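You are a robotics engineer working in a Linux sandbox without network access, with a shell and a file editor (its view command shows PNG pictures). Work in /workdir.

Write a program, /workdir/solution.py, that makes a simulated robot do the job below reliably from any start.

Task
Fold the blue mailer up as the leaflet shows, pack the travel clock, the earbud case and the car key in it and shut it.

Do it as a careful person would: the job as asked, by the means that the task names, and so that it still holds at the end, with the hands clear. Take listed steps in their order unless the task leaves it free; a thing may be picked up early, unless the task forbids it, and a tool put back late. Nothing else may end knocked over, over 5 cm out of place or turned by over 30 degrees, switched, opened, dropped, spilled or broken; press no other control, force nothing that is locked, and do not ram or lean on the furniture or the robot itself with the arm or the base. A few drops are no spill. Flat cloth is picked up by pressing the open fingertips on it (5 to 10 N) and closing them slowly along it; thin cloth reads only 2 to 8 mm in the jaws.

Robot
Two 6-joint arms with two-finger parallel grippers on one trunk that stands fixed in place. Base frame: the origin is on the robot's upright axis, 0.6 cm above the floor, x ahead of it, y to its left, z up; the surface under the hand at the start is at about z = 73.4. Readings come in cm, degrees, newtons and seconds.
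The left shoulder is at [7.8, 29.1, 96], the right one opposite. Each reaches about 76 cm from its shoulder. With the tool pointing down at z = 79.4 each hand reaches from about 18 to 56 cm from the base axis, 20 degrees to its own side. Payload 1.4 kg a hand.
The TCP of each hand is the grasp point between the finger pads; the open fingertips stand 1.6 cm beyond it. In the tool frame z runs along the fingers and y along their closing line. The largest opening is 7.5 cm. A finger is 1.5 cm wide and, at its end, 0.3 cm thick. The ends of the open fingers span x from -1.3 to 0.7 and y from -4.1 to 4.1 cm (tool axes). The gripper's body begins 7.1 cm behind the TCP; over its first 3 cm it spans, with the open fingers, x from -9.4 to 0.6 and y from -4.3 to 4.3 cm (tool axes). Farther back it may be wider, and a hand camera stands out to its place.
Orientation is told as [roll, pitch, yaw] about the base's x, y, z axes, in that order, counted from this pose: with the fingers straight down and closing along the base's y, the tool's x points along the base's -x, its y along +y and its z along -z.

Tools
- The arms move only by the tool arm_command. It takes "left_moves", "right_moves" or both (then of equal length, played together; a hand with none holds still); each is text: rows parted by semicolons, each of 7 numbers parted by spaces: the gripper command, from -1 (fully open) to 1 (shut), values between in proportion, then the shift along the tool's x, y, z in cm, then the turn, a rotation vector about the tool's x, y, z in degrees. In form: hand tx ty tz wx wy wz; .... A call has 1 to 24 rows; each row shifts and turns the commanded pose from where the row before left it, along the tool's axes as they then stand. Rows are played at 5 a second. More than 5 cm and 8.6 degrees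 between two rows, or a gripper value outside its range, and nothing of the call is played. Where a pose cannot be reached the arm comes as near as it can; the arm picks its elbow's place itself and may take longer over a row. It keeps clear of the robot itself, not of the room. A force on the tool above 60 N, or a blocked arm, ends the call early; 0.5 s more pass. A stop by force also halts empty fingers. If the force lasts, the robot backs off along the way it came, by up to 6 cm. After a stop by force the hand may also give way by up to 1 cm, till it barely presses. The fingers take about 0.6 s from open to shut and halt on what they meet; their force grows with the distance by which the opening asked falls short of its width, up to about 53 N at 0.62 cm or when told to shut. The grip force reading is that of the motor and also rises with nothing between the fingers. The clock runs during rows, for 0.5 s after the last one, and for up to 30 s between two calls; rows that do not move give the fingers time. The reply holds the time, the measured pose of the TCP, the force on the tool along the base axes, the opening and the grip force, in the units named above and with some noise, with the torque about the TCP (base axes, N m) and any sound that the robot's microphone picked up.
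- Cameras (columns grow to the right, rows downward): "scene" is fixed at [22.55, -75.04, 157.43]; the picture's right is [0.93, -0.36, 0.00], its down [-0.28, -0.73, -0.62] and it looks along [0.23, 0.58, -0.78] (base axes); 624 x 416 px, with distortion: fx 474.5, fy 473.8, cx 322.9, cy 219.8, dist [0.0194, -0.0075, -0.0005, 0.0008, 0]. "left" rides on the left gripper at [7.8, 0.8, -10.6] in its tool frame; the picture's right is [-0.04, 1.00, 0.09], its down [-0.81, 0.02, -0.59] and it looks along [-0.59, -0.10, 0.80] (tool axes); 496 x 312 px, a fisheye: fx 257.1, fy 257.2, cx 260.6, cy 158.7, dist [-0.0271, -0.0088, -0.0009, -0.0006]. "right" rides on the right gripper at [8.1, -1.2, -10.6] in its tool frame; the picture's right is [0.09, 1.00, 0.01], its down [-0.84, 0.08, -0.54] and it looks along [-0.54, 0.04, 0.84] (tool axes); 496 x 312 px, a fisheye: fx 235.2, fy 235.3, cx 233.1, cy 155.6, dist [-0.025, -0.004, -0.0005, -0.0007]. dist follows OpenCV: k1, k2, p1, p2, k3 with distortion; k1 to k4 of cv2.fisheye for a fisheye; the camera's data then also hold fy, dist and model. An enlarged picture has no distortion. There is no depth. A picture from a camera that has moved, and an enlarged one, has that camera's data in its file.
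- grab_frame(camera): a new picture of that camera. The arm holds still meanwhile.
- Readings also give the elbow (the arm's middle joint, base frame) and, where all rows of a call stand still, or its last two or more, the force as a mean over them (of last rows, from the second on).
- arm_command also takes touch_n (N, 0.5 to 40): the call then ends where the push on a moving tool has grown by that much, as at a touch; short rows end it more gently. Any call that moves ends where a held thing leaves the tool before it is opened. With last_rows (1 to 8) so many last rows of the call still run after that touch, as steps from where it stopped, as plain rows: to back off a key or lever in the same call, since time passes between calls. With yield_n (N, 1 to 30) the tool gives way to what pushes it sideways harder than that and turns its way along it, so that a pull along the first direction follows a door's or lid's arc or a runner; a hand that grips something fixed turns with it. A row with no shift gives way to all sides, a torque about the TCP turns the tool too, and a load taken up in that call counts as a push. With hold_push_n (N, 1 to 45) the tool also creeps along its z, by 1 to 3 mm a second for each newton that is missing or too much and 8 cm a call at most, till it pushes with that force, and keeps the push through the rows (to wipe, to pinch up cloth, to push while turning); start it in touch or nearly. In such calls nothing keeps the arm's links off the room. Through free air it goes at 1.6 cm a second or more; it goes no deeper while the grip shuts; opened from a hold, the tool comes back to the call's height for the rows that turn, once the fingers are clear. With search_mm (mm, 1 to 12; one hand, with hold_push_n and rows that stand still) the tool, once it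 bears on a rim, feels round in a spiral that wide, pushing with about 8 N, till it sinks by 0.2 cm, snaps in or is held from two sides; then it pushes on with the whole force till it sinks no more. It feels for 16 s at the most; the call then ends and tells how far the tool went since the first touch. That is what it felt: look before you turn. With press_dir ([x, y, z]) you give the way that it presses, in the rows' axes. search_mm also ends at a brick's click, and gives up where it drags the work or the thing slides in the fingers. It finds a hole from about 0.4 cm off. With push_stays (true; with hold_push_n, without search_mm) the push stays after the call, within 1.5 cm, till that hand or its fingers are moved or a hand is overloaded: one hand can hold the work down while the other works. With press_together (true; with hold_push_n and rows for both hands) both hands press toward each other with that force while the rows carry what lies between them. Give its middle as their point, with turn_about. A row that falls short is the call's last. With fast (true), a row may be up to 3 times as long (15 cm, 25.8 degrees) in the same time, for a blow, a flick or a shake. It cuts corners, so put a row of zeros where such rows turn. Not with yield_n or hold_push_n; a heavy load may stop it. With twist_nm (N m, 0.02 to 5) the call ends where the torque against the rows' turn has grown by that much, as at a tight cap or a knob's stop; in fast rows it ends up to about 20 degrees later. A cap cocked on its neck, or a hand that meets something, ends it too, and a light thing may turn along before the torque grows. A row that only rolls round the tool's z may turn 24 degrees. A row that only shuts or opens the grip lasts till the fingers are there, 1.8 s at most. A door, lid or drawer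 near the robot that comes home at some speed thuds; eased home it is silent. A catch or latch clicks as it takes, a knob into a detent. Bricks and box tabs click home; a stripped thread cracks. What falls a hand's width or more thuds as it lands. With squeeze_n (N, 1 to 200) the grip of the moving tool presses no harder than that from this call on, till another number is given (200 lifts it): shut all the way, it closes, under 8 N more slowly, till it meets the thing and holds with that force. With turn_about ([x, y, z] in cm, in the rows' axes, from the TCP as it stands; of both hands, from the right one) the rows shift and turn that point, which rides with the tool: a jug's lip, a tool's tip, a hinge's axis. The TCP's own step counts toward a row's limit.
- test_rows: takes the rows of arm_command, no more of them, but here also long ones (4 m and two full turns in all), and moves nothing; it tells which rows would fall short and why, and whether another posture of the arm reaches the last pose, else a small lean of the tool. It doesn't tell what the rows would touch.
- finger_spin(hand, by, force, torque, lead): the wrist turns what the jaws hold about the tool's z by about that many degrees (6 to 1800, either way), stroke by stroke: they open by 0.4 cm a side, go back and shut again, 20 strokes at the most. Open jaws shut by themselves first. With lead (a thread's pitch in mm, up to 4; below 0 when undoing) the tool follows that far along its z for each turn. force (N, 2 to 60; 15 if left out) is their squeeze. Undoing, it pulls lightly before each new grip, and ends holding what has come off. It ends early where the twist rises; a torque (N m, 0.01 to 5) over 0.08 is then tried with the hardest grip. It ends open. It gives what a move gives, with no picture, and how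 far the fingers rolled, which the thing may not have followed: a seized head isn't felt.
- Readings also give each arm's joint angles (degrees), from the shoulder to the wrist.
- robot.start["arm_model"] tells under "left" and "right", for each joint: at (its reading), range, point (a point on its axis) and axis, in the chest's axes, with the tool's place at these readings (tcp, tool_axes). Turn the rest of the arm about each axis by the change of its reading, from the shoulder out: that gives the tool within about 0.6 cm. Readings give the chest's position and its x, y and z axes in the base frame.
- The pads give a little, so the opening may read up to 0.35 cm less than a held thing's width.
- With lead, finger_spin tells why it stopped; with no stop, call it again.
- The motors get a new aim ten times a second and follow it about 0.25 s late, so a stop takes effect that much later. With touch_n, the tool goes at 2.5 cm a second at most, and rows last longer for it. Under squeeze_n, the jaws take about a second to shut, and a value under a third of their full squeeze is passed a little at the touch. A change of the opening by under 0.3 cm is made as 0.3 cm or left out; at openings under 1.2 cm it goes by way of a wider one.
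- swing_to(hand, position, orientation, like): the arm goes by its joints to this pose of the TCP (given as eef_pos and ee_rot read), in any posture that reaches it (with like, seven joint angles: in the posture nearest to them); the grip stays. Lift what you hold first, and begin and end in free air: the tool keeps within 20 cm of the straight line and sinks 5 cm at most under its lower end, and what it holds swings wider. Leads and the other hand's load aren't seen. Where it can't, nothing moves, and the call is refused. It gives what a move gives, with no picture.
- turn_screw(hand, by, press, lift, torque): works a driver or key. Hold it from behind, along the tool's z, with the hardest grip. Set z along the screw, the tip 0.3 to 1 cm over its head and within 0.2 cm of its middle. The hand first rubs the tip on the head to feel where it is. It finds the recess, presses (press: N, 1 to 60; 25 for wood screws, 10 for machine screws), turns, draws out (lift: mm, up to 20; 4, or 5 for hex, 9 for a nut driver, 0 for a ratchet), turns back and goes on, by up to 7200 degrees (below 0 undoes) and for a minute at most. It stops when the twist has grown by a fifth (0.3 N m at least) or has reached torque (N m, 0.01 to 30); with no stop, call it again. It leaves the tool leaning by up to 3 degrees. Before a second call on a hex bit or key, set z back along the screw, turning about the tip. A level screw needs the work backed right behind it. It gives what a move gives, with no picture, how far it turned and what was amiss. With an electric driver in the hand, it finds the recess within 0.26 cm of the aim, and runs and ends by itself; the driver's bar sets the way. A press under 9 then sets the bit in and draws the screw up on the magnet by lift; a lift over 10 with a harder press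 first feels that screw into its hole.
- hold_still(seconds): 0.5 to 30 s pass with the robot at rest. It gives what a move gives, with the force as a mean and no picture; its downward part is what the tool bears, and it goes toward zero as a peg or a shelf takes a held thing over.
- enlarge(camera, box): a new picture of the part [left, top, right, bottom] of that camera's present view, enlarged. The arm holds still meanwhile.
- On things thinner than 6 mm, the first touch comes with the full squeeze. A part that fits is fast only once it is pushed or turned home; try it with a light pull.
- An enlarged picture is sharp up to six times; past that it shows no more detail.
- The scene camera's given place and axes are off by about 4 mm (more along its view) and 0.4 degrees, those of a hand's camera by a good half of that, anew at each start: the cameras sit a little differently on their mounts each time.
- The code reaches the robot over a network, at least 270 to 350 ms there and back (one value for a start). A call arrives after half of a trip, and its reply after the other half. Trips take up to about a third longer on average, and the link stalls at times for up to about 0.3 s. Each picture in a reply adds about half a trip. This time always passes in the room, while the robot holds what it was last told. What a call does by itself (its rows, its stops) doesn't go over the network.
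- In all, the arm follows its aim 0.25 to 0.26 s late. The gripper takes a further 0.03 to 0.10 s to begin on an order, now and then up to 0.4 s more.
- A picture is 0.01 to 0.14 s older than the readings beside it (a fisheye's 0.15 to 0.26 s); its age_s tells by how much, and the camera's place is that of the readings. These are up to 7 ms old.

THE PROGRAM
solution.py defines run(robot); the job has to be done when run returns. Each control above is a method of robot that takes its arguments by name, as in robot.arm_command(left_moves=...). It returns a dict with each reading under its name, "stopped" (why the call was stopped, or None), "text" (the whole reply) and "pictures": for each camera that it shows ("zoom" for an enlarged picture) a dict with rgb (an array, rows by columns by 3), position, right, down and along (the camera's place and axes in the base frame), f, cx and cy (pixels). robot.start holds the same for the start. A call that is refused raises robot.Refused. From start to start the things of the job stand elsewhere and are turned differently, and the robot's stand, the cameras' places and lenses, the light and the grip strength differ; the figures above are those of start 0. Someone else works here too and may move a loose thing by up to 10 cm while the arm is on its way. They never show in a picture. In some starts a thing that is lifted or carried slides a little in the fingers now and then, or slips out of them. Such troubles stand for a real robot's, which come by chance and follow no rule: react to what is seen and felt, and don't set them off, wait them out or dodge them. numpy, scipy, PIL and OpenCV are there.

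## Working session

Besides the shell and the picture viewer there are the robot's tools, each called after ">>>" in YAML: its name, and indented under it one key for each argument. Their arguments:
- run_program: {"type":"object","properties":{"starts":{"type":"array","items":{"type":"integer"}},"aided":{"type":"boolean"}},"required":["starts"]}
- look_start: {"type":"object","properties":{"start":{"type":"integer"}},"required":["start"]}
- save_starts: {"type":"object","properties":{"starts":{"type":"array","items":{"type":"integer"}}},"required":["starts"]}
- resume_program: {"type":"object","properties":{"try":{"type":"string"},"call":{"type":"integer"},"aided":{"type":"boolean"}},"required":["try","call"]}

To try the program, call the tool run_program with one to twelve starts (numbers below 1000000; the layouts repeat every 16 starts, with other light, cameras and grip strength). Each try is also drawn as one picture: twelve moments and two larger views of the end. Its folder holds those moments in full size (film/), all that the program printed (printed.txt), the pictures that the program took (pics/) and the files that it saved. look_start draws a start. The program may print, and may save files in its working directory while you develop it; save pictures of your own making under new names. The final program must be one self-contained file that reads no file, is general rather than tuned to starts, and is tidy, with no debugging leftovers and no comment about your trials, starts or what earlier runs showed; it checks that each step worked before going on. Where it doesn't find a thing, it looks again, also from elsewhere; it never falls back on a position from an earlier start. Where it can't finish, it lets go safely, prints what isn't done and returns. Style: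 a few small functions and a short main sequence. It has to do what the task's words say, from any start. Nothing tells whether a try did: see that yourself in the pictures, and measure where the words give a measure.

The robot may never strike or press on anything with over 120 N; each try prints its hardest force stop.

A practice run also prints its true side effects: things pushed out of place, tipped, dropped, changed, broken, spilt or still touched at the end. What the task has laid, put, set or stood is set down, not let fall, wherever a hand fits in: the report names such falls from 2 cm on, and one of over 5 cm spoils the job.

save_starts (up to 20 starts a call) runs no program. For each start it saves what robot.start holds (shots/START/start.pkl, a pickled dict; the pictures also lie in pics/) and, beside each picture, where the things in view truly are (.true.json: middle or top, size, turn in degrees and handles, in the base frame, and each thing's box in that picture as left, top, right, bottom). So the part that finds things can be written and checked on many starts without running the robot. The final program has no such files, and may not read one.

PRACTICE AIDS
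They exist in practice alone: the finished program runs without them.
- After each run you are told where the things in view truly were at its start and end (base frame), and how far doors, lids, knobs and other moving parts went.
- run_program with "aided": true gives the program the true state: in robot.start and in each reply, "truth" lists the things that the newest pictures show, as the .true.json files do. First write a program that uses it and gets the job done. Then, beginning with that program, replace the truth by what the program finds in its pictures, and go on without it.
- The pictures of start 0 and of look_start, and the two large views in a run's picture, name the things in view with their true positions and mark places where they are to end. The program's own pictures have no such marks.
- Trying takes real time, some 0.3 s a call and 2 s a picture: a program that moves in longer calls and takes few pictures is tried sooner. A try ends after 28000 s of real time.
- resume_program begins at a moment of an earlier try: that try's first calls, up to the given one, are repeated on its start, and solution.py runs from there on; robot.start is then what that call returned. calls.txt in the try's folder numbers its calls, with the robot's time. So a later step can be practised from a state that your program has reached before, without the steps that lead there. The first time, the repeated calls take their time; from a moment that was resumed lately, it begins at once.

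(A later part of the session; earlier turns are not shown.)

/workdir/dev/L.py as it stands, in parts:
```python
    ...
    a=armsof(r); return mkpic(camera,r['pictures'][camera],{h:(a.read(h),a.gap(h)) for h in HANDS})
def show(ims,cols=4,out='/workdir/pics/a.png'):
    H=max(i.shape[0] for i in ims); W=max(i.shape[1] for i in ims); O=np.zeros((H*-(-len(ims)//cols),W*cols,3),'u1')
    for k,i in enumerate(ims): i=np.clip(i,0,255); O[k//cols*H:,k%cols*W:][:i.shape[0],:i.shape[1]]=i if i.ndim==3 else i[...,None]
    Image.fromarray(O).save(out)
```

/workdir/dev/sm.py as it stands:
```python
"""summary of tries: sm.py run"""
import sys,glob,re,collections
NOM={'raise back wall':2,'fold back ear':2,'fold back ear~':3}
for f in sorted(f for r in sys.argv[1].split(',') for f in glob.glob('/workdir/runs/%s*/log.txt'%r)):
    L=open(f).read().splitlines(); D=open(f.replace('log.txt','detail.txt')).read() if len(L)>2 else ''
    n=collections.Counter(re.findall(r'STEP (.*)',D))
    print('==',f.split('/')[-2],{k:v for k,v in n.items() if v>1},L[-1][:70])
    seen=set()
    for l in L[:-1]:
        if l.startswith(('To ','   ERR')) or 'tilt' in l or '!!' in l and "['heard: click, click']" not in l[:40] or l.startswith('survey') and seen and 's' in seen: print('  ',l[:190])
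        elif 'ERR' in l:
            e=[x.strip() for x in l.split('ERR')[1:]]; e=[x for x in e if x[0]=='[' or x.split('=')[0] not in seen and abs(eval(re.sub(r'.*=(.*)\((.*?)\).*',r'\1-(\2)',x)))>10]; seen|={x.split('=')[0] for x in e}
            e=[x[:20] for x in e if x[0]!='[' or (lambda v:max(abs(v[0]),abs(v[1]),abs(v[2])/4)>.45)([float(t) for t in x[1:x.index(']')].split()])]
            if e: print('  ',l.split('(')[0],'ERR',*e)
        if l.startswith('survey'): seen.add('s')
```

>>> run_program:
  starts: [2,3,4,5,8,11,12,15]
  aided: true

```text
start 2: the program ran to its end; ended at 1170 s after 612 calls; force stops 0; side effects: none; picture: runs/077_start2/film.png
truly, at the start (base frame, cm): blue mailer middle [41.0, -8.5, 74.6], turned 156.0 degrees; travel clock middle [41.0, 29.2, 75.3], turned 43.0 degrees; blue mailer inside top [40.8, -8.8, 74.7], turned 156.0 degrees; earbud case middle [32.4, -47.2, 75.4], turned -59.0 degrees; car key middle [48.2, 14.0, 75.3], turned 43.0 degrees; blue mailer lid middle [33.6, -24.8, 74.6], turned to -0.0 degrees (shut 90.0, open 0.0); blue mailer back wall middle [37.2, -16.7, 74.6], turned to -0.0 degrees (shut 90.0, open 0.0); blue mailer right lid wing middle [23.5, -20.4, 74.6], turned to 0.0 degrees (shut 90.0, open 0.0); blue mailer tuck flap middle [30.1, -32.6, 74.6], turned to -0.0 degrees (shut 90.0, open 0.0); blue mailer right back ear middle [26.2, -11.6, 74.6], turned to 0.0 degrees (shut 90.0, open 0.0); blue mailer left lid wing middle [43.6, -29.4, 74.6], turned to 0.0 degrees (shut 90.0, open 0.0); blue mailer right front ear middle [33.6, 4.6, 74.6], turned to -0.0 degrees (shut 90.0, open 0.0); blue mailer right inner wall middle [22.8, -0.3, 74.6], turned to 0.0 degrees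 (shut 90.0, open 0.0); blue mailer right wall top middle [25.9, -1.7, 74.6], turned to 0.0 degrees (shut 90.0, open 0.0); blue mailer left back ear middle [48.3, -21.6, 74.6], turned to 0.0 degrees (shut 90.0, open 0.0); blue mailer right outer wall middle [29.1, -3.1, 74.6], turned to -0.0 degrees (shut 90.0, open 0.0)
truly, at the end (base frame, cm): blue mailer middle [43.1, 0.0, 74.6], turned -94.0 degrees; travel clock middle [38.4, 35.5, 75.3], turned 100.0 degrees; blue mailer inside top [43.5, -0.1, 74.7], turned -94.0 degrees; earbud case middle [32.4, -47.2, 75.4], turned -59.0 degrees; car key middle [50.6, 38.6, 75.3], turned 100.0 degrees; blue mailer left front ear middle [37.8, 9.9, 78.6], turned to 87.2 degrees (shut 90.0, open 0.0); blue mailer front wall middle [35.1, 0.5, 76.9], turned to 48.8 degrees (shut 90.0, open 0.0); blue mailer left outer wall middle [43.9, 12.9, 74.6], turned to 0.1 degrees (shut 90.0, open 0.0); blue mailer left back ear middle [47.0, 9.2, 77.6], turned to 90.4 degrees (shut 90.0, open 0.0); blue mailer left wall top middle [44.2, 16.4, 74.6], turned to -0.1 degrees (shut 90.0, open 0.0); blue mailer left lid wing middle [50.9, 10.5, 86.6], turned to 0.0 degrees (shut 90.0, open 0.0); blue mailer left inner wall middle [44.4, 19.8, 74.6], turned to -0.1 degrees (shut 90.0, open 0.0); blue mailer lid middle [50.1, -0.5, 86.5], turned to -10.7 degrees (shut 90.0, open 0.0); blue mailer back wall middle [49.0, -0.4, 77.7], turned to 89.6 degrees (shut 90.0, open 0.0); blue mailer right front ear middle [36.5, -9.3, 78.6], turned to 86.7 degrees (shut 90.0, open 0.0); blue mailer right inner wall middle [42.3, -11.0, 81.3], turned to 70.6 degrees (shut 90.0, open 0.0)
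truly, parts that move: blue mailer lid turns from 90 (shut) to 0 (open) degrees: -0 at the start, -33.1 to 8 on the way, -10.7 at the end; blue mailer back wall turns from 90 (shut) to 0 (open) degrees: -0 at the start, -0.1 to 162.6 on the way, 89.6 at the end; blue mailer right lid wing turns from 90 (shut) to 0 (open) degrees: 0 at the start, 0 to 1.4 on the way, 1.2 at the end; blue mailer tuck flap turns from 90 (shut) to 0 (open) degrees: -0 at the start, -41.5 to 56.8 on the way, -4 at the end; blue mailer right back ear turns from 90 (shut) to 0 (open) degrees: 0 at the start, -78.8 to 164.6 on the way, 87.3 at the end; blue mailer left lid wing turns from 90 (shut) to 0 (open) degrees: 0 at the start, 0 to 0.1 on the way, 0 at the end; blue mailer right front ear turns from 90 (shut) to 0 (open) degrees: -0 at the start, -0 to 164.5 on the way, 86.7 at the end; blue mailer right inner wall turns from 90 (shut) to 0 (open) degrees: 0 at the start, -3.9 to 121.2 on the way, 70.6 at the end
Stopped: could not lock the side wall. Not done: lock the side walls; pack the three things; shut the lid.

start 3: the program ran to its end; ended at 1381 s after 728 calls; force stops 0; side effects: none; picture: runs/077_start3/film.png
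truly, at the start (base frame, cm): blue mailer middle [35.9, 3.2, 74.3], turned -28.0 degrees; travel clock middle [57.9, 32.2, 75.0], turned 135.0 degrees; blue mailer inside top [36.1, 3.6, 74.5], turned -28.0 degrees; earbud case middle [42.0, -22.6, 75.2], turned 22.0 degrees; car key middle [37.5, 34.1, 75.0], turned -110.0 degrees; blue mailer front wall middle [31.7, -4.7, 74.3], turned to 0.0 degrees (shut 90.0, open 0.0); blue mailer left front ear middle [21.0, 1.1, 74.3], turned to -0.0 degrees (shut 90.0, open 0.0); blue mailer left lid wing middle [34.8, 24.3, 74.3], turned to 0.0 degrees (shut 90.0, open 0.0); blue mailer left outer wall middle [24.5, 9.4, 74.3], turned to -0.0 degrees (shut 90.0, open 0.0); blue mailer left back ear middle [29.5, 16.8, 74.3], turned to 0.0 degrees (shut 90.0, open 0.0); blue mailer left wall top middle [21.4, 11.0, 74.3], turned to -0.0 degrees (shut 90.0, open 0.0); blue mailer right front ear middle [42.4, -10.4, 74.3], turned to -0.0 degrees (shut 90.0, open 0.0); blue mailer lid middle [44.5, 19.0, 74.3], turned to -0.0 degrees (shut 90.0, open 0.0); blue mailer back wall middle [40.2, 11.2, 74.3], turned to -0.0 degrees (shut 90.0, open 0.0); blue mailer left inner wall middle [18.4, 12.7, 74.3], turned to -0.0 degrees (shut 90.0, open 0.0); blue mailer right outer wall middle [47.4, -3.0, 74.3], turned to -0.0 degrees (shut 90.0, open 0.0)
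truly, at the end (base frame, cm): blue mailer middle [40.5, -0.3, 74.3], turned -91.0 degrees; blue mailer left wall top middle [40.6, 9.2, 80.7], turned to 79.7 degrees (shut 90.0, open 0.0); blue mailer right wall top middle [40.4, -9.8, 80.7], turned to 81.2 degrees (shut 90.0, open 0.0); blue mailer left outer wall middle [40.6, 9.6, 77.5], turned to 89.7 degrees (shut 90.0, open 0.0); blue mailer left inner wall middle [40.6, 8.8, 77.7], turned to 99.6 degrees (shut 90.0, open 0.0); blue mailer right outer wall middle [40.4, -10.1, 77.5], turned to 89.6 degrees (shut 90.0, open 0.0); blue mailer right lid wing middle [40.5, -8.9, 78.1], turned to 93.3 degrees (shut 90.0, open 0.0); blue mailer right inner wall middle [40.4, -9.4, 77.6], turned to 98.1 degrees (shut 90.0, open 0.0); blue mailer lid middle [40.5, -0.3, 80.4], turned to 91.3 degrees (shut 90.0, open 0.0); blue mailer front wall middle [34.6, -0.2, 77.5], turned to 89.4 degrees (shut 90.0, open 0.0); blue mailer tuck flap middle [34.9, -0.2, 77.4], turned to 88.3 degrees (shut 90.0, open 0.0); blue mailer back wall middle [46.3, -0.3, 77.5], turned to 91.0 degrees (shut 90.0, open 0.0)
truly, parts that move: blue mailer front wall turns from 90 (shut) to 0 (open) degrees: 0 at the start, 0 to 91.1 on the way, 89.4 at the end; blue mailer left front ear turns from 90 (shut) to 0 (open) degrees: -0 at the start, -0 to 165.1 on the way, 89.5 at the end; blue mailer left lid wing turns from 90 (shut) to 0 (open) degrees: 0 at the start, 0 to 172 on the way, 92.7 at the end; blue mailer left outer wall turns from 90 (shut) to 0 (open) degrees: -0 at the start, -9.7 to 90.4 on the way, 89.7 at the end; blue mailer left back ear turns from 90 (shut) to 0 (open) degrees: 0 at the start, -78.8 to 166.3 on the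 way, 89.5 at the end; blue mailer left wall top turns from 90 (shut) to 0 (open) degrees: -0 at the start, -4.5 to 80.3 on the way, 79.7 at the end; blue mailer right front ear turns from 90 (shut) to 0 (open) degrees: -0 at the start, -0 to 164.9 on the way, 89.5 at the end; blue mailer lid turns from 90 (shut) to 0 (open) degrees: -0 at the start, -31.6 to 91.3 on the way, 91.3 at the end
The mailer is folded, packed and shut.

start 4: the program ran to its end; ended at 1098 s after 585 calls; force stops 0; side effects: none; picture: runs/077_start4/film.png
truly, at the start (base frame, cm): blue mailer middle [35.0, -4.7, 74.8], turned -98.0 degrees; travel clock middle [38.6, -32.9, 75.5], turned 42.0 degrees; blue mailer inside top [35.4, -4.7, 74.9], turned -98.0 degrees; earbud case middle [41.7, 24.9, 75.7], turned -108.0 degrees; car key middle [32.5, 30.9, 75.5], turned 95.0 degrees; blue mailer left inner wall middle [37.7, 15.1, 74.8], turned to 0.0 degrees (shut 90.0, open 0.0); blue mailer right outer wall middle [33.2, -17.6, 74.8], turned to -0.0 degrees (shut 90.0, open 0.0); blue mailer front wall middle [26.0, -3.5, 74.8], turned to 0.0 degrees (shut 90.0, open 0.0); blue mailer right front ear middle [24.5, -15.5, 74.8], turned to -0.0 degrees (shut 90.0, open 0.0); blue mailer left wall top middle [37.2, 11.7, 74.8], turned to 0.0 degrees (shut 90.0, open 0.0); blue mailer right wall top middle [32.8, -21.0, 74.8], turned to 0.0 degrees (shut 90.0, open 0.0); blue mailer left outer wall middle [36.7, 8.2, 74.8], turned to -0.0 degrees (shut 90.0, open 0.0); blue mailer back wall middle [44.0, -5.9, 74.8], turned to -0.0 degrees (shut 90.0, open 0.0); blue mailer right back ear middle [42.2, -17.9, 74.8], turned to 0.0 degrees (shut 90.0, open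 0.0); blue mailer left front ear middle [27.8, 8.5, 74.8], turned to -0.0 degrees (shut 90.0, open 0.0); blue mailer right inner wall middle [32.3, -24.4, 74.8], turned to 0.0 degrees (shut 90.0, open 0.0)
truly, at the end (base frame, cm): blue mailer middle [43.9, -1.0, 74.8], turned -97.0 degrees; travel clock middle [37.6, -45.1, 75.5], turned -25.0 degrees; blue mailer inside top [44.3, -1.1, 74.9], turned -97.0 degrees; earbud case middle [38.6, 44.7, 75.7], turned -65.0 degrees; car key middle [32.5, 30.9, 75.5], turned 95.0 degrees; blue mailer left front ear middle [39.2, 9.3, 78.8], turned to 85.8 degrees (shut 90.0, open 0.0); blue mailer front wall middle [36.0, -0.1, 77.1], turned to 49.2 degrees (shut 90.0, open 0.0); blue mailer left outer wall middle [45.5, 11.9, 74.8], turned to 0.4 degrees (shut 90.0, open 0.0); blue mailer left back ear middle [48.3, 8.0, 77.8], turned to 90.0 degrees (shut 90.0, open 0.0); blue mailer left wall top middle [45.9, 15.3, 74.8], turned to 0.1 degrees (shut 90.0, open 0.0); blue mailer left lid wing middle [52.1, 9.1, 86.8], turned to 0.1 degrees (shut 90.0, open 0.0); blue mailer left inner wall middle [46.3, 18.7, 74.8], turned to -0.1 degrees (shut 90.0, open 0.0); blue mailer lid middle [50.8, -1.9, 86.7], turned to -11.3 degrees (shut 90.0, open 0.0); blue mailer back wall middle [49.7, -1.8, 77.9], turned to 90.3 degrees (shut 90.0, open 0.0); blue mailer right front ear middle [36.9, -10.0, 78.8], turned to 85.1 degrees (shut 90.0, open 0.0); blue mailer right inner wall middle [42.5, -11.9, 81.5], turned to 68.7 degrees (shut 90.0, open 0.0)
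truly, parts that move: blue mailer left inner wall turns from 90 (shut) to 0 (open) degrees: 0 at the start, -0.3 to 0 on the way, -0.1 at the end; blue mailer right outer wall turns from 90 (shut) to 0 (open) degrees: -0 at the start, -11.4 to 90.4 on the way, 51.8 at the end; blue mailer front wall turns from 90 (shut) to 0 (open) degrees: 0 at the start, 0 to 89.5 on the way, 49.2 at the end; blue mailer right front ear turns from 90 (shut) to 0 (open) degrees: -0 at the start, -0 to 162.5 on the way, 85.1 at the end; blue mailer left wall top turns from 90 (shut) to 0 (open) degrees: 0 at the start, 0 to 0.1 on the way, 0.1 at the end; blue mailer right wall top turns from 90 (shut) to 0 (open) degrees: 0 at the start, -5.2 to 72.7 on the way, 39.2 at the end; blue mailer left outer wall turns from 90 (shut) to 0 (open) degrees: -0 at the start, -0 to 0.8 on the way, 0.4 at the end; blue mailer back wall turns from 90 (shut) to 0 (open) degrees: -0 at the start, -0 to 162.6 on the way, 90.3 at the end
Stopped: could not lock the side wall. Not done: lock the side walls; pack the three things; shut the lid.

start 5: the program ran to its end; ended at 1722 s after 920 calls; force stops 1, the hardest at 66 N; side effects: none; picture: runs/077_start5/film.png
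truly, at the start (base frame, cm): blue mailer middle [40.4, 3.4, 74.9], turned 67.0 degrees; travel clock middle [33.0, 50.4, 75.6], turned -67.0 degrees; blue mailer inside top [40.1, 3.5, 75.0], turned 67.0 degrees; earbud case middle [56.9, -20.5, 75.8], turned -88.0 degrees; car key middle [33.3, 37.8, 75.6], turned 10.0 degrees; blue mailer right lid wing middle [28.1, 20.5, 74.9], turned to 0.0 degrees (shut 90.0, open 0.0); blue mailer right back ear middle [36.9, 18.0, 74.9], turned to 0.0 degrees (shut 90.0, open 0.0); blue mailer lid middle [23.9, 10.3, 74.9], turned to -0.0 degrees (shut 90.0, open 0.0); blue mailer right wall top middle [46.8, 18.6, 74.9], turned to 0.0 degrees (shut 90.0, open 0.0); blue mailer right outer wall middle [45.4, 15.3, 74.9], turned to -0.0 degrees (shut 90.0, open 0.0); blue mailer right inner wall middle [48.1, 21.7, 74.9], turned to 0.0 degrees (shut 90.0, open 0.0); blue mailer back wall middle [32.1, 6.8, 74.9], turned to -0.0 degrees (shut 90.0, open 0.0); blue mailer tuck flap middle [16.0, 13.5, 74.9], turned to -0.0 degrees (shut 90.0, open 0.0); blue mailer left inner wall middle [32.8, -15.0, 74.9], turned to 0.0 degrees (shut 90.0, open 0.0); blue mailer right front ear middle [53.3, 11.1, 74.9], turned to -0.0 degrees (shut 90.0, open 0.0); blue mailer left lid wing middle [19.6, 0.1, 74.9], turned to 0.0 degrees (shut 90.0, open 0.0)
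truly, at the end (base frame, cm): blue mailer middle [26.5, 7.1, 74.9], turned -72.0 degrees; travel clock middle [23.0, 7.3, 75.9], turned -161.0 degrees; earbud case middle [22.2, 12.4, 76.1], turned -67.0 degrees; car key middle [25.6, 3.5, 75.9], turned -71.0 degrees; blue mailer left lid wing middle [26.2, 17.4, 86.6], turned to 58.2 degrees (shut 90.0, open 0.0); blue mailer tuck flap middle [27.8, 7.5, 93.9], turned to 52.0 degrees (shut 90.0, open 0.0); blue mailer lid middle [31.1, 8.6, 86.9], turned to 8.0 degrees (shut 90.0, open 0.0); blue mailer left wall top middle [23.6, 16.2, 81.2], turned to 94.0 degrees (shut 90.0, open 0.0); blue mailer left outer wall middle [23.5, 16.5, 78.1], turned to 89.6 degrees (shut 90.0, open 0.0); blue mailer left inner wall middle [23.7, 15.8, 78.0], turned to 85.4 degrees (shut 90.0, open 0.0); blue mailer back wall middle [32.0, 8.9, 78.1], turned to 91.2 degrees (shut 90.0, open 0.0); blue mailer right wall top middle [30.5, -5.6, 80.5], turned to 45.1 degrees (shut 90.0, open 0.0); blue mailer right lid wing middle [31.5, -0.4, 86.6], turned to 92.1 degrees (shut 90.0, open 0.0); blue mailer right inner wall middle [29.5, -2.6, 81.1], turned to 72.2 degrees (shut 90.0, open 0.0); blue mailer right outer wall middle [30.0, -4.0, 77.5], turned to 55.8 degrees (shut 90.0, open 0.0); blue mailer front wall middle [20.8, 5.3, 78.0], turned to 90.0 degrees (shut 90.0, open 0.0)
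truly, parts that move: blue mailer right lid wing turns from 90 (shut) to 0 (open) degrees: 0 at the start, -1 to 172 on the way, 92.1 at the end; blue mailer right back ear turns from 90 (shut) to 0 (open) degrees: 0 at the start, -78.9 to 167.4 on the way, 88 at the end; blue mailer lid turns from 90 (shut) to 0 (open) degrees: -0 at the start, -32.6 to 24.9 on the way, 8 at the end; blue mailer right wall top turns from 90 (shut) to 0 (open) degrees: 0 at the start, -1.3 to 85.8 on the way, 45.1 at the end; blue mailer right outer wall turns from 90 (shut) to 0 (open) degrees: -0 at the start, -0 to 90.4 on the way, 55.8 at the end; blue mailer right inner wall turns from 90 (shut) to 0 (open) degrees: 0 at the start, 0 to 111.2 on the way, 72.2 at the end; blue mailer back wall turns from 90 (shut) to 0 (open) degrees: -0 at the start, -0.1 to 162.6 on the way, 91.2 at the end; blue mailer tuck flap turns from 90 (shut) to 0 (open) degrees: -0 at the start, -60.8 to 97.4 on the way, 52 at the end
Stopped: could not shut the lid. Not done: shut the lid.

start 8: the program ran to its end; ended at 1451 s after 775 calls; force stops 1, the hardest at 64 N; side effects: none; picture: runs/077_start8/film.png
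truly, at the start (base frame, cm): blue mailer middle [40.1, 9.6, 73.5], turned -112.0 degrees; travel clock middle [52.6, 41.3, 74.2], turned -87.0 degrees; blue mailer inside top [40.5, 9.4, 73.7], turned -112.0 degrees; earbud case middle [25.8, 42.6, 74.5], turned -94.0 degrees; car key middle [44.0, -30.2, 74.2], turned -148.0 degrees; blue mailer left front ear middle [36.5, 24.2, 73.5], turned to -0.0 degrees (shut 90.0, open 0.0); blue mailer left wall top middle [46.4, 24.8, 73.5], turned to 0.0 degrees (shut 90.0, open 0.0); blue mailer left inner wall middle [47.7, 28.0, 73.5], turned to 0.0 degrees (shut 90.0, open 0.0); blue mailer left outer wall middle [45.1, 21.6, 73.5], turned to -0.0 degrees (shut 90.0, open 0.0); blue mailer front wall middle [31.8, 13.0, 73.5], turned to 0.0 degrees (shut 90.0, open 0.0); blue mailer left back ear middle [53.0, 17.4, 73.5], turned to 0.0 degrees (shut 90.0, open 0.0); blue mailer right inner wall middle [32.6, -8.9, 73.5], turned to 0.0 degrees (shut 90.0, open 0.0); blue mailer right front ear middle [27.3, 1.7, 73.5], turned to -0.0 degrees (shut 90.0, open 0.0); blue mailer back wall middle [48.5, 6.1, 73.5], turned to -0.0 degrees (shut 90.0, open 0.0); blue mailer right wall top middle [33.9, -5.7, 73.5], turned to 0.0 degrees (shut 90.0, open 0.0); blue mailer right outer wall middle [35.2, -2.5, 73.5], turned to -0.0 degrees (shut 90.0, open 0.0)
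truly, at the end (base frame, cm): blue mailer left wall top middle [40.0, 9.6, 79.9], turned to 80.1 degrees (shut 90.0, open 0.0); blue mailer right wall top middle [40.7, -9.5, 79.9], turned to 80.2 degrees (shut 90.0, open 0.0); blue mailer left front ear middle [36.7, 9.4, 76.6], turned to 89.5 degrees (shut 90.0, open 0.0); blue mailer left outer wall middle [40.0, 9.9, 76.7], turned to 89.6 degrees (shut 90.0, open 0.0); blue mailer left lid wing middle [40.1, 8.8, 77.3], turned to 89.1 degrees (shut 90.0, open 0.0); blue mailer left inner wall middle [40.1, 9.2, 76.8], turned to 99.1 degrees (shut 90.0, open 0.0); blue mailer right outer wall middle [40.7, -9.8, 76.7], turned to 89.6 degrees (shut 90.0, open 0.0); blue mailer right lid wing middle [40.7, -8.5, 77.3], turned to 93.0 degrees (shut 90.0, open 0.0); blue mailer right inner wall middle [40.7, -9.1, 76.8], turned to 99.1 degrees (shut 90.0, open 0.0); blue mailer lid middle [40.4, 0.1, 79.6], turned to 90.6 degrees (shut 90.0, open 0.0); blue mailer front wall middle [34.4, -0.2, 76.6], turned to 89.3 degrees (shut 90.0, open 0.0); blue mailer back wall middle [46.2, 0.3, 76.7], turned to 91.1 degrees (shut 90.0, open 0.0)
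truly, parts that move: blue mailer left front ear turns from 90 (shut) to 0 (open) degrees: -0 at the start, -0.1 to 165.2 on the way, 89.5 at the end; blue mailer left wall top turns from 90 (shut) to 0 (open) degrees: 0 at the start, -1.4 to 90.5 on the way, 80.1 at the end; blue mailer left inner wall turns from 90 (shut) to 0 (open) degrees: 0 at the start, 0 to 106.5 on the way, 99.1 at the end; blue mailer left outer wall turns from 90 (shut) to 0 (open) degrees: -0 at the start, -0.2 to 90.4 on the way, 89.6 at the end; blue mailer front wall turns from 90 (shut) to 0 (open) degrees: 0 at the start, 0 to 91.2 on the way, 89.3 at the end; blue mailer left back ear turns from 90 (shut) to 0 (open) degrees: 0 at the start, -78.9 to 167.3 on the way, 89.5 at the end; blue mailer right inner wall turns from 90 (shut) to 0 (open) degrees: 0 at the start, -0.2 to 111.3 on the way, 99.1 at the end; blue mailer right front ear turns from 90 (shut) to 0 (open) degrees: -0 at the start, -0.1 to 167.5 on the way, 89.5 at the end
The mailer is folded, packed and shut.

start 11: the program ran to its end; ended at 1557 s after 835 calls; force stops 0; side effects: none; picture: runs/077_start11/film.png
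truly, at the start (base frame, cm): blue mailer middle [45.9, -11.2, 73.2], turned 137.0 degrees; travel clock middle [58.8, 10.3, 73.9], turned -103.0 degrees; blue mailer inside top [45.7, -11.5, 73.3], turned 137.0 degrees; earbud case middle [44.0, -40.5, 74.1], turned 80.0 degrees; car key middle [39.7, 19.7, 73.9], turned -140.0 degrees; blue mailer lid middle [33.7, -24.4, 73.2], turned to -0.0 degrees (shut 90.0, open 0.0); blue mailer right inner wall middle [31.3, 2.3, 73.2], turned to -0.0 degrees (shut 90.0, open 0.0); blue mailer back wall middle [39.8, -17.9, 73.2], turned to -0.0 degrees (shut 90.0, open 0.0); blue mailer right wall top middle [33.9, 0.0, 73.2], turned to -0.0 degrees (shut 90.0, open 0.0); blue mailer right lid wing middle [25.6, -16.9, 73.2], turned to -0.0 degrees (shut 90.0, open 0.0); blue mailer right outer wall middle [36.4, -2.4, 73.2], turned to -0.0 degrees (shut 90.0, open 0.0); blue mailer right back ear middle [31.0, -9.5, 73.2], turned to -0.0 degrees (shut 90.0, open 0.0); blue mailer right front ear middle [43.1, 3.5, 73.2], turned to -0.0 degrees (shut 90.0, open 0.0); blue mailer tuck flap middle [27.9, -30.6, 73.2], turned to -0.0 degrees (shut 90.0, open 0.0); blue mailer left lid wing middle [41.8, -31.9, 73.2], turned to 0.0 degrees (shut 90.0, open 0.0); blue mailer left back ear middle [48.8, -26.0, 73.2], turned to 0.0 degrees (shut 90.0, open 0.0)
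truly, at the end (base frame, cm): blue mailer middle [40.2, -1.2, 73.2], turned -94.0 degrees; travel clock middle [40.5, -1.8, 74.2], turned -94.0 degrees; blue mailer inside top [40.6, -1.2, 73.3], turned -94.0 degrees; earbud case middle [39.9, 4.6, 74.4], turned 84.0 degrees; car key middle [40.5, -8.0, 74.2], turned -91.0 degrees; blue mailer right lid wing middle [39.3, -9.9, 80.9], turned to 88.9 degrees (shut 90.0, open 0.0); blue mailer right wall top middle [39.6, -10.7, 79.6], turned to 80.9 degrees (shut 90.0, open 0.0); blue mailer left lid wing middle [40.5, 7.4, 80.9], turned to 92.0 degrees (shut 90.0, open 0.0); blue mailer tuck flap middle [33.9, -0.7, 85.6], turned to 45.4 degrees (shut 90.0, open 0.0); blue mailer left wall top middle [40.9, 8.3, 79.6], turned to 79.8 degrees (shut 90.0, open 0.0); blue mailer right outer wall middle [39.6, -11.0, 76.4], turned to 89.6 degrees (shut 90.0, open 0.0); blue mailer right inner wall middle [39.6, -10.3, 76.5], turned to 98.4 degrees (shut 90.0, open 0.0); blue mailer left outer wall middle [40.9, 8.6, 76.4], turned to 89.7 degrees (shut 90.0, open 0.0); blue mailer lid middle [41.3, -1.3, 82.8], turned to 53.7 degrees (shut 90.0, open 0.0); blue mailer front wall middle [34.4, -0.8, 76.3], turned to 90.7 degrees (shut 90.0, open 0.0); blue mailer back wall middle [46.1, -1.6, 76.4], turned to 91.1 degrees (shut 90.0, open 0.0)
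truly, parts that move: blue mailer lid turns from 90 (shut) to 0 (open) degrees: -0 at the start, -33 to 87 on the way, 53.7 at the end; blue mailer right inner wall turns from 90 (shut) to 0 (open) degrees: -0 at the start, -0.3 to 109.2 on the way, 98.4 at the end; blue mailer back wall turns from 90 (shut) to 0 (open) degrees: -0 at the start, -0 to 162.6 on the way, 91.1 at the end; blue mailer right wall top turns from 90 (shut) to 0 (open) degrees: -0 at the start, -0.9 to 94.4 on the way, 80.9 at the end; blue mailer right lid wing turns from 90 (shut) to 0 (open) degrees: -0 at the start, -0 to 172 on the way, 88.9 at the end; blue mailer right outer wall turns from 90 (shut) to 0 (open) degrees: -0 at the start, -1.6 to 90.3 on the way, 89.6 at the end; blue mailer right back ear turns from 90 (shut) to 0 (open) degrees: -0 at the start, -78.8 to 166 on the way, 89.5 at the end; blue mailer right front ear turns from 90 (shut) to 0 (open) degrees: -0 at the start, -0.1 to 164.9 on the way, 89.5 at the end
Stopped: could not shut the lid. Not done: shut the lid.

start 12: the program ran to its end; ended at 1460 s after 756 calls; force stops 2, the hardest at 64 N; side effects: none; picture: runs/077_start12/film.png
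truly, at the start (base frame, cm): blue mailer middle [32.7, -16.3, 73.8], turned -70.0 degrees; travel clock middle [51.1, 13.7, 74.6], turned 74.0 degrees; blue mailer inside top [33.1, -16.1, 74.0], turned -70.0 degrees; earbud case middle [36.9, 17.1, 74.7], turned 121.0 degrees; car key middle [32.8, -40.6, 74.5], turned 161.0 degrees; blue mailer left inner wall middle [25.8, 2.4, 73.8], turned to 0.0 degrees (shut 90.0, open 0.0); blue mailer left wall top middle [27.0, -0.8, 73.8], turned to 0.0 degrees (shut 90.0, open 0.0); blue mailer left back ear middle [36.9, -1.8, 73.8], turned to 0.0 degrees (shut 90.0, open 0.0); blue mailer left outer wall middle [28.2, -4.1, 73.8], turned to -0.0 degrees (shut 90.0, open 0.0); blue mailer right front ear middle [28.6, -30.7, 73.8], turned to -0.0 degrees (shut 90.0, open 0.0); blue mailer right outer wall middle [37.3, -28.4, 73.8], turned to -0.0 degrees (shut 90.0, open 0.0); blue mailer left lid wing middle [45.8, 0.4, 73.8], turned to 0.0 degrees (shut 90.0, open 0.0); blue mailer front wall middle [24.3, -19.4, 73.8], turned to 0.0 degrees (shut 90.0, open 0.0); blue mailer right wall top middle [38.5, -31.7, 73.8], turned to 0.0 degrees (shut 90.0, open 0.0); blue mailer right inner wall middle [39.7, -34.9, 73.8], turned to 0.0 degrees (shut 90.0, open 0.0); blue mailer left front ear middle [20.2, -8.0, 73.8], turned to -0.0 degrees (shut 90.0, open 0.0)
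truly, at the end (base frame, cm): blue mailer middle [42.4, 0.2, 73.8], turned -92.0 degrees; travel clock middle [50.9, 38.5, 74.6], turned -169.0 degrees; blue mailer inside top [42.8, 0.2, 74.0], turned -92.0 degrees; earbud case middle [37.2, 41.6, 74.7], turned 112.0 degrees; car key middle [35.1, -51.1, 74.5], turned 55.0 degrees; blue mailer left front ear middle [39.3, 10.0, 77.0], turned to 87.2 degrees (shut 90.0, open 0.0); blue mailer left inner wall middle [42.8, 10.8, 80.2], turned to 65.3 degrees (shut 90.0, open 0.0); blue mailer left wall top middle [42.9, 13.9, 79.1], turned to 48.6 degrees (shut 90.0, open 0.0); blue mailer left outer wall middle [42.8, 12.0, 76.3], turned to 51.9 degrees (shut 90.0, open 0.0); blue mailer front wall middle [36.3, 0.4, 76.9], turned to 86.4 degrees (shut 90.0, open 0.0); blue mailer left back ear middle [46.1, 9.7, 76.9], turned to 86.8 degrees (shut 90.0, open 0.0); blue mailer left lid wing middle [49.8, 11.0, 85.8], turned to 1.2 degrees (shut 90.0, open 0.0); blue mailer lid middle [49.4, 0.0, 85.8], turned to -10.4 degrees (shut 90.0, open 0.0); blue mailer back wall middle [48.3, 0.0, 77.0], turned to 89.7 degrees (shut 90.0, open 0.0); blue mailer right front ear middle [38.6, -9.2, 77.0], turned to 89.5 degrees (shut 90.0, open 0.0); blue mailer right wall top middle [42.1, -9.3, 80.2], turned to 80.0 degrees (shut 90.0, open 0.0)
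truly, parts that move: blue mailer left inner wall turns from 90 (shut) to 0 (open) degrees: 0 at the start, 0 to 111 on the way, 65.3 at the end; blue mailer left wall top turns from 90 (shut) to 0 (open) degrees: 0 at the start, -1.9 to 77.7 on the way, 48.6 at the end; blue mailer left back ear turns from 90 (shut) to 0 (open) degrees: 0 at the start, -78.9 to 165.4 on the way, 86.8 at the end; blue mailer left outer wall turns from 90 (shut) to 0 (open) degrees: -0 at the start, -0 to 90.5 on the way, 51.9 at the end; blue mailer right front ear turns from 90 (shut) to 0 (open) degrees: -0 at the start, -0 to 165.3 on the way, 89.5 at the end; blue mailer right outer wall turns from 90 (shut) to 0 (open) degrees: -0 at the start, -0 to 90.4 on the way, 89.6 at the end; blue mailer left lid wing turns from 90 (shut) to 0 (open) degrees: 0 at the start, 0 to 1.4 on the way, 1.2 at the end; blue mailer front wall turns from 90 (shut) to 0 (open) degrees: 0 at the start, 0 to 90.6 on the way, 86.4 at the end
Stopped: could not lock the side wall. Not done: lock the side walls; pack the three things; shut the lid.

start 15: the program ran to its end; ended at 1597 s after 846 calls; force stops 0; side effects: none; picture: runs/077_start15/film.png
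truly, at the start (base frame, cm): blue mailer middle [30.6, 3.0, 73.8], turned -88.0 degrees; travel clock middle [55.2, -21.8, 74.6], turned -13.0 degrees; blue mailer inside top [31.0, 3.0, 74.0], turned -88.0 degrees; earbud case middle [46.9, 23.8, 74.7], turned -118.0 degrees; car key middle [37.6, 34.8, 74.5], turned 159.0 degrees; blue mailer right front ear middle [22.0, -9.4, 73.8], turned to -0.0 degrees (shut 90.0, open 0.0); blue mailer right outer wall middle [31.0, -10.0, 73.8], turned to -0.0 degrees (shut 90.0, open 0.0); blue mailer front wall middle [21.6, 2.7, 73.8], turned to 0.0 degrees (shut 90.0, open 0.0); blue mailer right wall top middle [31.1, -13.5, 73.8], turned to 0.0 degrees (shut 90.0, open 0.0); blue mailer left inner wall middle [30.0, 22.9, 73.8], turned to 0.0 degrees (shut 90.0, open 0.0); blue mailer left wall top middle [30.1, 19.5, 73.8], turned to 0.0 degrees (shut 90.0, open 0.0); blue mailer left outer wall middle [30.2, 16.0, 73.8], turned to -0.0 degrees (shut 90.0, open 0.0); blue mailer right inner wall middle [31.2, -16.9, 73.8], turned to 0.0 degrees (shut 90.0, open 0.0); blue mailer right back ear middle [39.9, -8.9, 73.8], turned to 0.0 degrees (shut 90.0, open 0.0); blue mailer left back ear middle [39.1, 15.4, 73.8], turned to 0.0 degrees (shut 90.0, open 0.0); blue mailer back wall middle [39.6, 3.3, 73.8], turned to -0.0 degrees (shut 90.0, open 0.0)
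truly, at the end (base frame, cm): blue mailer middle [40.0, 1.2, 73.8], turned -84.0 degrees; travel clock middle [39.9, 0.4, 74.9], turned 6.0 degrees; blue mailer inside top [40.4, 1.2, 74.0], turned -84.0 degrees; earbud case middle [38.5, 7.2, 75.0], turned -89.0 degrees; car key middle [41.2, -5.5, 74.8], turned 101.0 degrees; blue mailer left lid wing middle [38.8, 9.8, 81.5], turned to 89.0 degrees (shut 90.0, open 0.0); blue mailer left wall top middle [39.0, 10.7, 80.2], turned to 82.0 degrees (shut 90.0, open 0.0); blue mailer right lid wing middle [40.5, -7.5, 81.5], turned to 89.0 degrees (shut 90.0, open 0.0); blue mailer tuck flap middle [33.6, 0.5, 86.2], turned to 44.0 degrees (shut 90.0, open 0.0); blue mailer right wall top middle [40.9, -8.3, 80.2], turned to 84.0 degrees (shut 90.0, open 0.0); blue mailer left outer wall middle [39.0, 11.0, 77.0], turned to 89.6 degrees (shut 90.0, open 0.0); blue mailer left inner wall middle [39.1, 10.3, 77.1], turned to 97.3 degrees (shut 90.0, open 0.0); blue mailer right outer wall middle [41.0, -8.6, 77.0], turned to 89.6 degrees (shut 90.0, open 0.0); blue mailer lid middle [41.1, 1.3, 83.4], turned to 54.1 degrees (shut 90.0, open 0.0); blue mailer front wall middle [34.1, 0.6, 76.9], turned to 90.7 degrees (shut 90.0, open 0.0); blue mailer back wall middle [45.8, 1.8, 77.0], turned to 90.9 degrees (shut 90.0, open 0.0)
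truly, parts that move: blue mailer right front ear turns from 90 (shut) to 0 (open) degrees: -0 at the start, -0.1 to 168 on the way, 89.5 at the end; blue mailer right outer wall turns from 90 (shut) to 0 (open) degrees: -0 at the start, -0 to 90.4 on the way, 89.6 at the end; blue mailer front wall turns from 90 (shut) to 0 (open) degrees: 0 at the start, 0 to 91.2 on the way, 90.7 at the end; blue mailer right wall top turns from 90 (shut) to 0 (open) degrees: 0 at the start, 0 to 99.3 on the way, 84 at the end; blue mailer left inner wall turns from 90 (shut) to 0 (open) degrees: 0 at the start, -3 to 99.3 on the way, 97.3 at the end; blue mailer left wall top turns from 90 (shut) to 0 (open) degrees: 0 at the start, -3.6 to 82 on the way, 82 at the end; blue mailer left outer wall turns from 90 (shut) to 0 (open) degrees: -0 at the start, -8.3 to 89.8 on the way, 89.6 at the end; blue mailer right inner wall turns from 90 (shut) to 0 (open) degrees: 0 at the start, 0 to 98.6 on the way, 95.3 at the end
Stopped: could not shut the lid. Not done: shut the lid.
```

```bash
cd /workdir; cd dev; python3 sm.py 077 | cut -c1-210; cd ..; for s in 2 4; do echo == $s; grep -E "crease_back|unpin r" runs/077_start$s/detail.txt | tail -6 | sed 's/  */ /g; s/lag \[[^]]*\]//' | cut -c1-150; done
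```

```text
== 077_start11 {'slide blank into reach~': 3, 'lock side wall~': 2, 'shut lid': 4} Stopped: could not shut the lid. Not done: shut the lid.
      ERR earbud case [ 0.5 -0. ] -7
   raise back wall~   #296  ERR flap=26(-2) w-=14(0)
      !! #474 stopped in row 10 (right hand): the held thing left the tool; the commanded pose is now the measured []
      !! #568 stopped in row 14 (left hand): the held thing left the tool; the commanded pose is now the measured  []
      ERR earbud case [ 1.1 -0.6] 0
      ERR earbud case [ 1.1 -0.6] 0
== 077_start12 {'move travel clock out ': 2, 'slide blank into reach': 5, 'lock side wall~': 4, 'lock side wall': 4} Stopped: could not lock the side wall. Not done: lock the side walls; 
      ERR earbud case [0.6 0.3] 3
      ERR earbud case [0.6 0.5] 3
      ERR travel clock [-0.6  0.6] -1
      ERR travel clock [-0.5  0.5] -1
   To move the travel clock out of the way: the travel clock has moved
   To lock the side wall: the side wall is not in the jaws
      !! #544 stopped in row 14 (left hand): the held thing left the tool; the commanded pose is now the measured  []
      !! #555 stopped in row 2 (left hand): the force on the tool passed its limit at 64 N (the readings are from  []
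   To lock the side wall: stopped in row 2 (left hand): the force on the tool passed its limit at 64 N (the readings are from after the stop); the commanded pose is now the measured one
      !! #610 stopped in row 14 (left hand): the held thing left the tool; the commanded pose is now the measured  []
   To lock the side wall: the side wall is not in the jaws
      !! #707 stopped in row 5 (right hand): the force on the tool passed its limit at 63 N (the readings are from []
   To lock the side wall: stopped in row 5 (right hand): the force on the tool passed its limit at 63 N (the readings are from after the stop); the commanded pose is now the measured one
      !! #720 stopped in row 14 (right hand): the held thing left the tool; the commanded pose is now the measured []
== 077_start15 {'slide blank into reach': 6, 'shut lid~': 4} Stopped: could not shut the lid. Not done: shut the lid.
   raise back wall   #339  ERR w-=16(0) w+=16(0) flap=18(-3)
      !! #516 stopped in row 10 (left hand): the held thing left the tool; the commanded pose is now the measured  ['heard: click, click']
   raise side wall   #577  ERR o+=49(36)
      !! #584 stopped in row 10 (right hand): the held thing left the tool; the commanded pose is now the measured ['heard: click, click']
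      ERR car key [-0.5 -0.2] 0
      ERR car key [-0.5 -0.2] 0
== 077_start2 {'move car key out of wa~': 3, 'lock side wall': 4} Stopped: could not lock the side wall. Not done: lock the side walls; 
      ERR car key [ 1.  -6.9] -2
   To move the car key out of the way: the car key is not in the jaws
      ERR car key [ 1.  -6.9] -2
   survey #196 0.0 case(32 -48)  key(47 22) lock(41 29)
   To move the car key out of the way: the car key had to be sought
      ERR car key [-0.2  0.5] -2
   raise back wall~   #320  ERR [ 0.2  0.6 -0.8]
   crease back wall~   #342  ERR [0.  0.7 5.5]
== 077_start3 {'slide blank into reach': 2} The mailer is folded, packed and shut.
   crease back wall   #305  ERR [ 0.  -0.9 -7.1] flap=12(-8)
      ERR earbud case [ 0.9 -0.3] 1
      ERR earbud case [ 0.9 -0.3] 1
== 077_start4 {'slide blank into reach~': 4, 'lock side wall': 4} Stopped: could not lock the side wall. Not done: lock the side walls; 
   crease back wall~   #313  ERR [0.2 0.2 3.1]
      !! #357  ['the left forearm leant on something, up to 10 N']
      !! #470 stopped in row 10 (right hand): the held thing left the tool; the commanded pose is now the measured []
== 077_start5 {'slide blank into reach': 3, 'lock side wall~': 2, 'lock side wall': 3, 'pack travel clock': 2, 'fold lids wing': 3, 'shut lid~': 4} Stopped: could not shut the lid. Not done: shut the lid.
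   raise back wall   #256  ERR w+=11(0) flap=2(-13) w-=12(0)
   crease back wall   #278  ERR [ 0.  -1.2 -9.1]
   fold back ear   #319  ERR be-=-30(-44)
   To lock the side wall: the side wall is not in the jaws
      !! #458 stopped in row 14 (left hand): the held thing left the tool; the commanded pose is now the measured  []
   To lock the side wall: the side wall is not in the jaws
      !! #543 stopped in row 14 (right hand): the held thing left the tool; the commanded pose is now the measured []
      !! #553 stopped in row 6 (right hand): the force on the tool passed its limit at 66 N (the readings are from []
   To lock the side wall: stopped in row 6 (right hand): the force on the tool passed its limit at 66 N (the readings are from after the stop); the commanded pose is now the measured one
      !! #566 stopped in row 14 (right hand): the held thing left the tool; the commanded pose is now the measured []
      ERR travel clock [-2.3  5.9] -2
   survey #682 0.0 case(41 4)  key(42 -3) lock(35 45)
   To pack the travel clock: the travel clock had to be sought
      !! #886 stopped in row 6 (left hand): the held thing left the tool; the commanded pose is now the measured o []
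      !! #890  ["left hand out of reach, approached as far as the arm can: row 4 (row 4: the arm would meet the robot's body; short by 0.6 cm and 3.0 degrees)"]
   To shut the lid: the arm fell short
      !! #909  ["left hand out of reach, approached as far as the arm can: row 1 (row 1: the arm would meet the robot's body; short by 0.1 cm and 3.0 degrees)"]
   To shut the lid: the arm fell short
== 077_start8 {'slide blank into reach~': 4, 'lock side wall': 2, 'pack earbud case~': 2} The mailer is folded, packed and shut.
      !! #458 stopped in row 8 (right hand): the force on the tool passed its limit at 64 N (the readings are from []
   To lock the side wall: stopped in row 8 (right hand): the force on the tool passed its limit at 64 N (the readings are from after the stop); the commanded pose is now the measured one
      ERR earbud case [0.7 0.4] 0
      ERR earbud case [0.7 0.4] 0
== 2
#323 crease_back l tip [-2.3 3.3 4.4]  F [-2.5, -4.1, 1.2] gap 0.0 | [0.1 0.6 0. 0.8] t0 B=129
#325 crease_back l tip [-2.6 1.8 1.1]  F [0.3, -7.8, 29.8] gap 0.0 | [0.1 0.6 0. 0.9] t0 B=162 be+=-79 be-=-79 lid=-31
#327 crease_back l tip [-2.7 2. 0.8]  F [-0.1, -10.0, 39.9] gap 0.0 | [0.1 0.6 0. 0.9] t0 B=162 be+=-79 be-=-79 lid=-32
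#329 crease_back l tip [-2.8 2. 0.6]  F [-0.1, -12.5, 52.1] gap 0.0 | [0.1 0.6 0. 0.9] t0 B=163 be+=-79 be-=-79 lid=-33
#331 crease_back l tip [-2.1 16.7 7.9]  F [-1.3, 0.4, -0.3] gap 0.0 | [0.1 0.6 0. 0.8] t0 B=95 be+=-44 lid=-14
#333 unpin r tip [-1.9 -3.5 7.7]  F [0.4, -1.2, -2.6] gap 0.0 | [0.1 0. 6.8 0.2] t4 B=94 be+=-44 be-=-44 lid=-14 o+=-10 t+=-5
== 4
#294 crease_back l tip [-2.1 2.8 4.6]  F [-1.8, -3.0, 2.4] gap 0.0 | [-0. 0.1 0. -0.3] t0 B=127
#296 crease_back l tip [-2.4 1. 1.3]  F [0.7, -5.4, 28.1] gap 0.0 | [-0. 0.1 0. -0.3] t0 B=161 be+=-79 be-=-79 lid=-31
#298 crease_back l tip [-2.6 1.2 0.9]  F [1.5, -6.9, 38.3] gap 0.0 | [-0. 0.1 0. -0.3] t0 B=162 be+=-79 be-=-79 lid=-32
#300 crease_back l tip [-2.6 1.2 0.6]  F [2.5, -10.5, 51.5] gap 0.0 | [-0. 0.1 0. -0.3] t0 B=163 be+=-79 be-=-79 lid=-33
#302 crease_back l tip [-1.8 16.4 8.1]  F [-0.6, 0.5, -1.3] gap 0.0 | [-0. 0.1 0. -0.3] t0 B=95 be+=-44 lid=-14
#304 unpin r tip [-2. -3.7 7.6]  F [-0.1, 0.0, -2.2] gap 0.0 | [-0. -0.2 6.9 0.4] t4 B=93 be+=-44 be-=-44 lid=-14 o+=-11 t+=-5
```

```bash
cd /workdir; for s in 2 3 4 5 8 11 12 15; do grep -E "unpin " runs/077_start$s/detail.txt | sed 's/  */ /g; s/.*| //' | cut -d']' -f1 | tr '\n' ' '; grep -E "pin r" runs/077_start$s/detail.txt | grep -v unpin | tail -1 | sed 's/  */ /g; s/lag \[[^]]*\]//'; done; ls runs/077_start4/pics | wc -l; ls runs/077_start4/pics | sed -n '150,160p' | tr '\n' ' '; sed -n '300,308p' runs/077_start4/calls.txt | cut -c1-80
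```

```text
[ 0.2 -0. 0. 0.3 [0.2 0. 0. 0.1 [0.1 0. 6.8 0.2 #310 pin r tip [-2.6 -3.8 -0.3]  F [0.7, 3.7, 27.0] gap 0.0 
[-0.1 0. 0. -0.2 [-0.1 0.1 0. -0.1 [ 0. -0.1 7. -0.2 #273 pin r tip [-2.4 -3.9 -0.2]  F [0.8, -1.7, 25.0] gap 0.0 
[ 0.3 0.2 0. -0.2 [ 0.2 0.3 0. -0.4 [-0. -0.2 6.9 0.4 #281 pin r tip [-2.6 -3.9 -0.3]  F [1.5, 1.8, 25.9] gap 0.0 
[-0. 0.1 0. 0.  [-0. 0.1 0. 0.  [ 0.2 0.1 6.9 -1.2 #246 pin r tip [-2.2 -3.9 -0.3]  F [-0.4, -4.1, 27.5] gap 0.0 
[ 0. -0.1 0. 0.1 [0. 0.3 0. 0.1 [-0.1 0. 0. 0.4 #262 pin r tip [-2.7 -3.8 -0.3]  F [1.7, 1.2, 26.5] gap 0.0 
[ 0.1 -0.3 0. -0.6 [0.1 0.3 0. 0.  [-0.6 -0.1 0. 0.2 #286 pin r tip [-2.5 -3.8 -0.3]  F [0.5, 2.6, 27.6] gap 0.0 
[-0.1 -0.1 0. 0.2 [-0.1 0. 0. 0.2 [-0.1 0.1 0. -0.2 #331 pin r tip [-2.4 -3.8 -0.3]  F [0.8, -3.1, 26.8] gap 0.0 
[-0.2 -0.4 0. -0.4 [-0.2 0.4 0. 0.4 [-0.1 -0.1 6.9 -0.7 #329 pin r tip [-2.2 -3.8 -0.3]  F [-1.5, -1.7, 27.1] gap 0.0 
450
177_right.png 179_right.json 179_right.png 181_left.json 181_left.png 183_left.json 183_left.png 184_zoom.json 184_zoom.png 187_right.json 187_right.png 300 515.1 s enlarge
301 519.3 s arm_command
302 519.6 s enlarge
303 521.9 s arm_command
304 522.3 s enlarge
305 526.3 s arm_command
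306 526.6 s grab_frame
307 528.6 s arm_command
308 528.9 s grab_frame
```

```bash
cd /workdir; cat > dev/pm.py <<'E'
"""pm.py run n n ... : montage of the run's own pictures by call number"""
import sys,glob,cv2,numpy as np
from PIL import Image
ims=[]; run=None; W=520; cols=4
for a in sys.argv[1:]:
    if '_' in a: run=a; continue
    if a[0]=='w': W=int(a[1:]); cols=2000//W; continue
    f=glob.glob('/workdir/runs/%s/pics/%03d_*.png'%(run,int(a)))[0]; i=np.array(Image.open(f).convert('RGB')); s=min(W/i.shape[1],W*.72/i.shape[0])
    ims.append(cv2.putText(np.uint8(255*(cv2.resize(i,None,fx=s,fy=s,interpolation=cv2.INTER_AREA)/255)**.75),a,(2,14),0,.5,(255,255,0)))
H=max(i.shape[0] for i in ims); cols=min(cols,len(ims)); O=np.zeros((H*-(-len(ims)//cols),W*cols,3),'u1')
for k,i in enumerate(ims): O[k//cols*H:,k%cols*W:][:i.shape[0],:i.shape[1]]=i
Image.fromarray(O).save('/workdir/pics/a.png')
E
python3 dev/pm.py w600 077_start4 302 304
```

```text
Traceback (most recent call last):
  File "/workdir/dev/pm.py", line 8, in <module>
    f=glob.glob('/workdir/runs/%s/pics/%03d_*.png'%(run,int(a)))[0]; i=np.array(Image.open(f).convert('RGB')); s=min(W/i.shape[1],W*.72/i.shape[0])
      ~~~~~~~~~~~~~~~~~~~~~~~~~~~~~~~~~~~~~~~~~~~~~~~~~~~~~~~~~~^^^
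IndexError: list index out of range
```

View /workdir/pics/a.png

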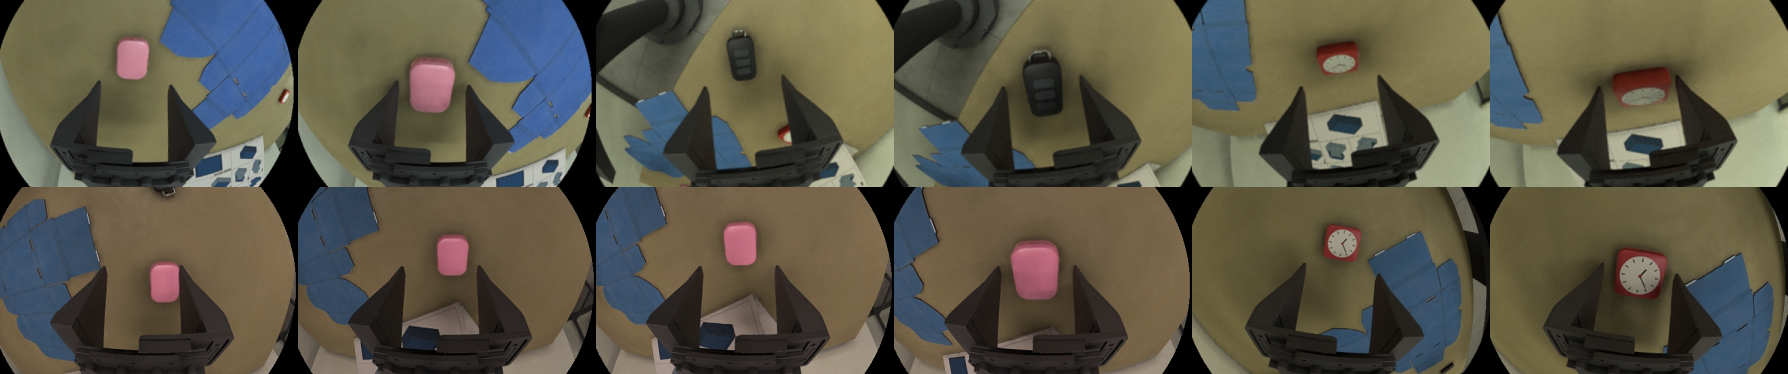

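```bash
cd /workdir; ls runs/077_start4/pics | grep png | grep -E "^(29|30|31)" | tr '\n' ' '; ls runs/077_start4/pics | grep png | head -3; sed -i 's/%(run,int(a))/%(run,int(a)+OFF)/; s/^ims=\[\]/OFF=1; ims=[]/' dev/pm.py; python3 dev/pm.py w600 077_start4 302 304
```

```text
299_zoom.png 301_right.png 303_right.png 305_left.png 307_left.png 308_zoom.png 314_left.png 316_left.png 318_left.png 319_zoom.png 000_left.png
000_right.png
000_scene.png
```

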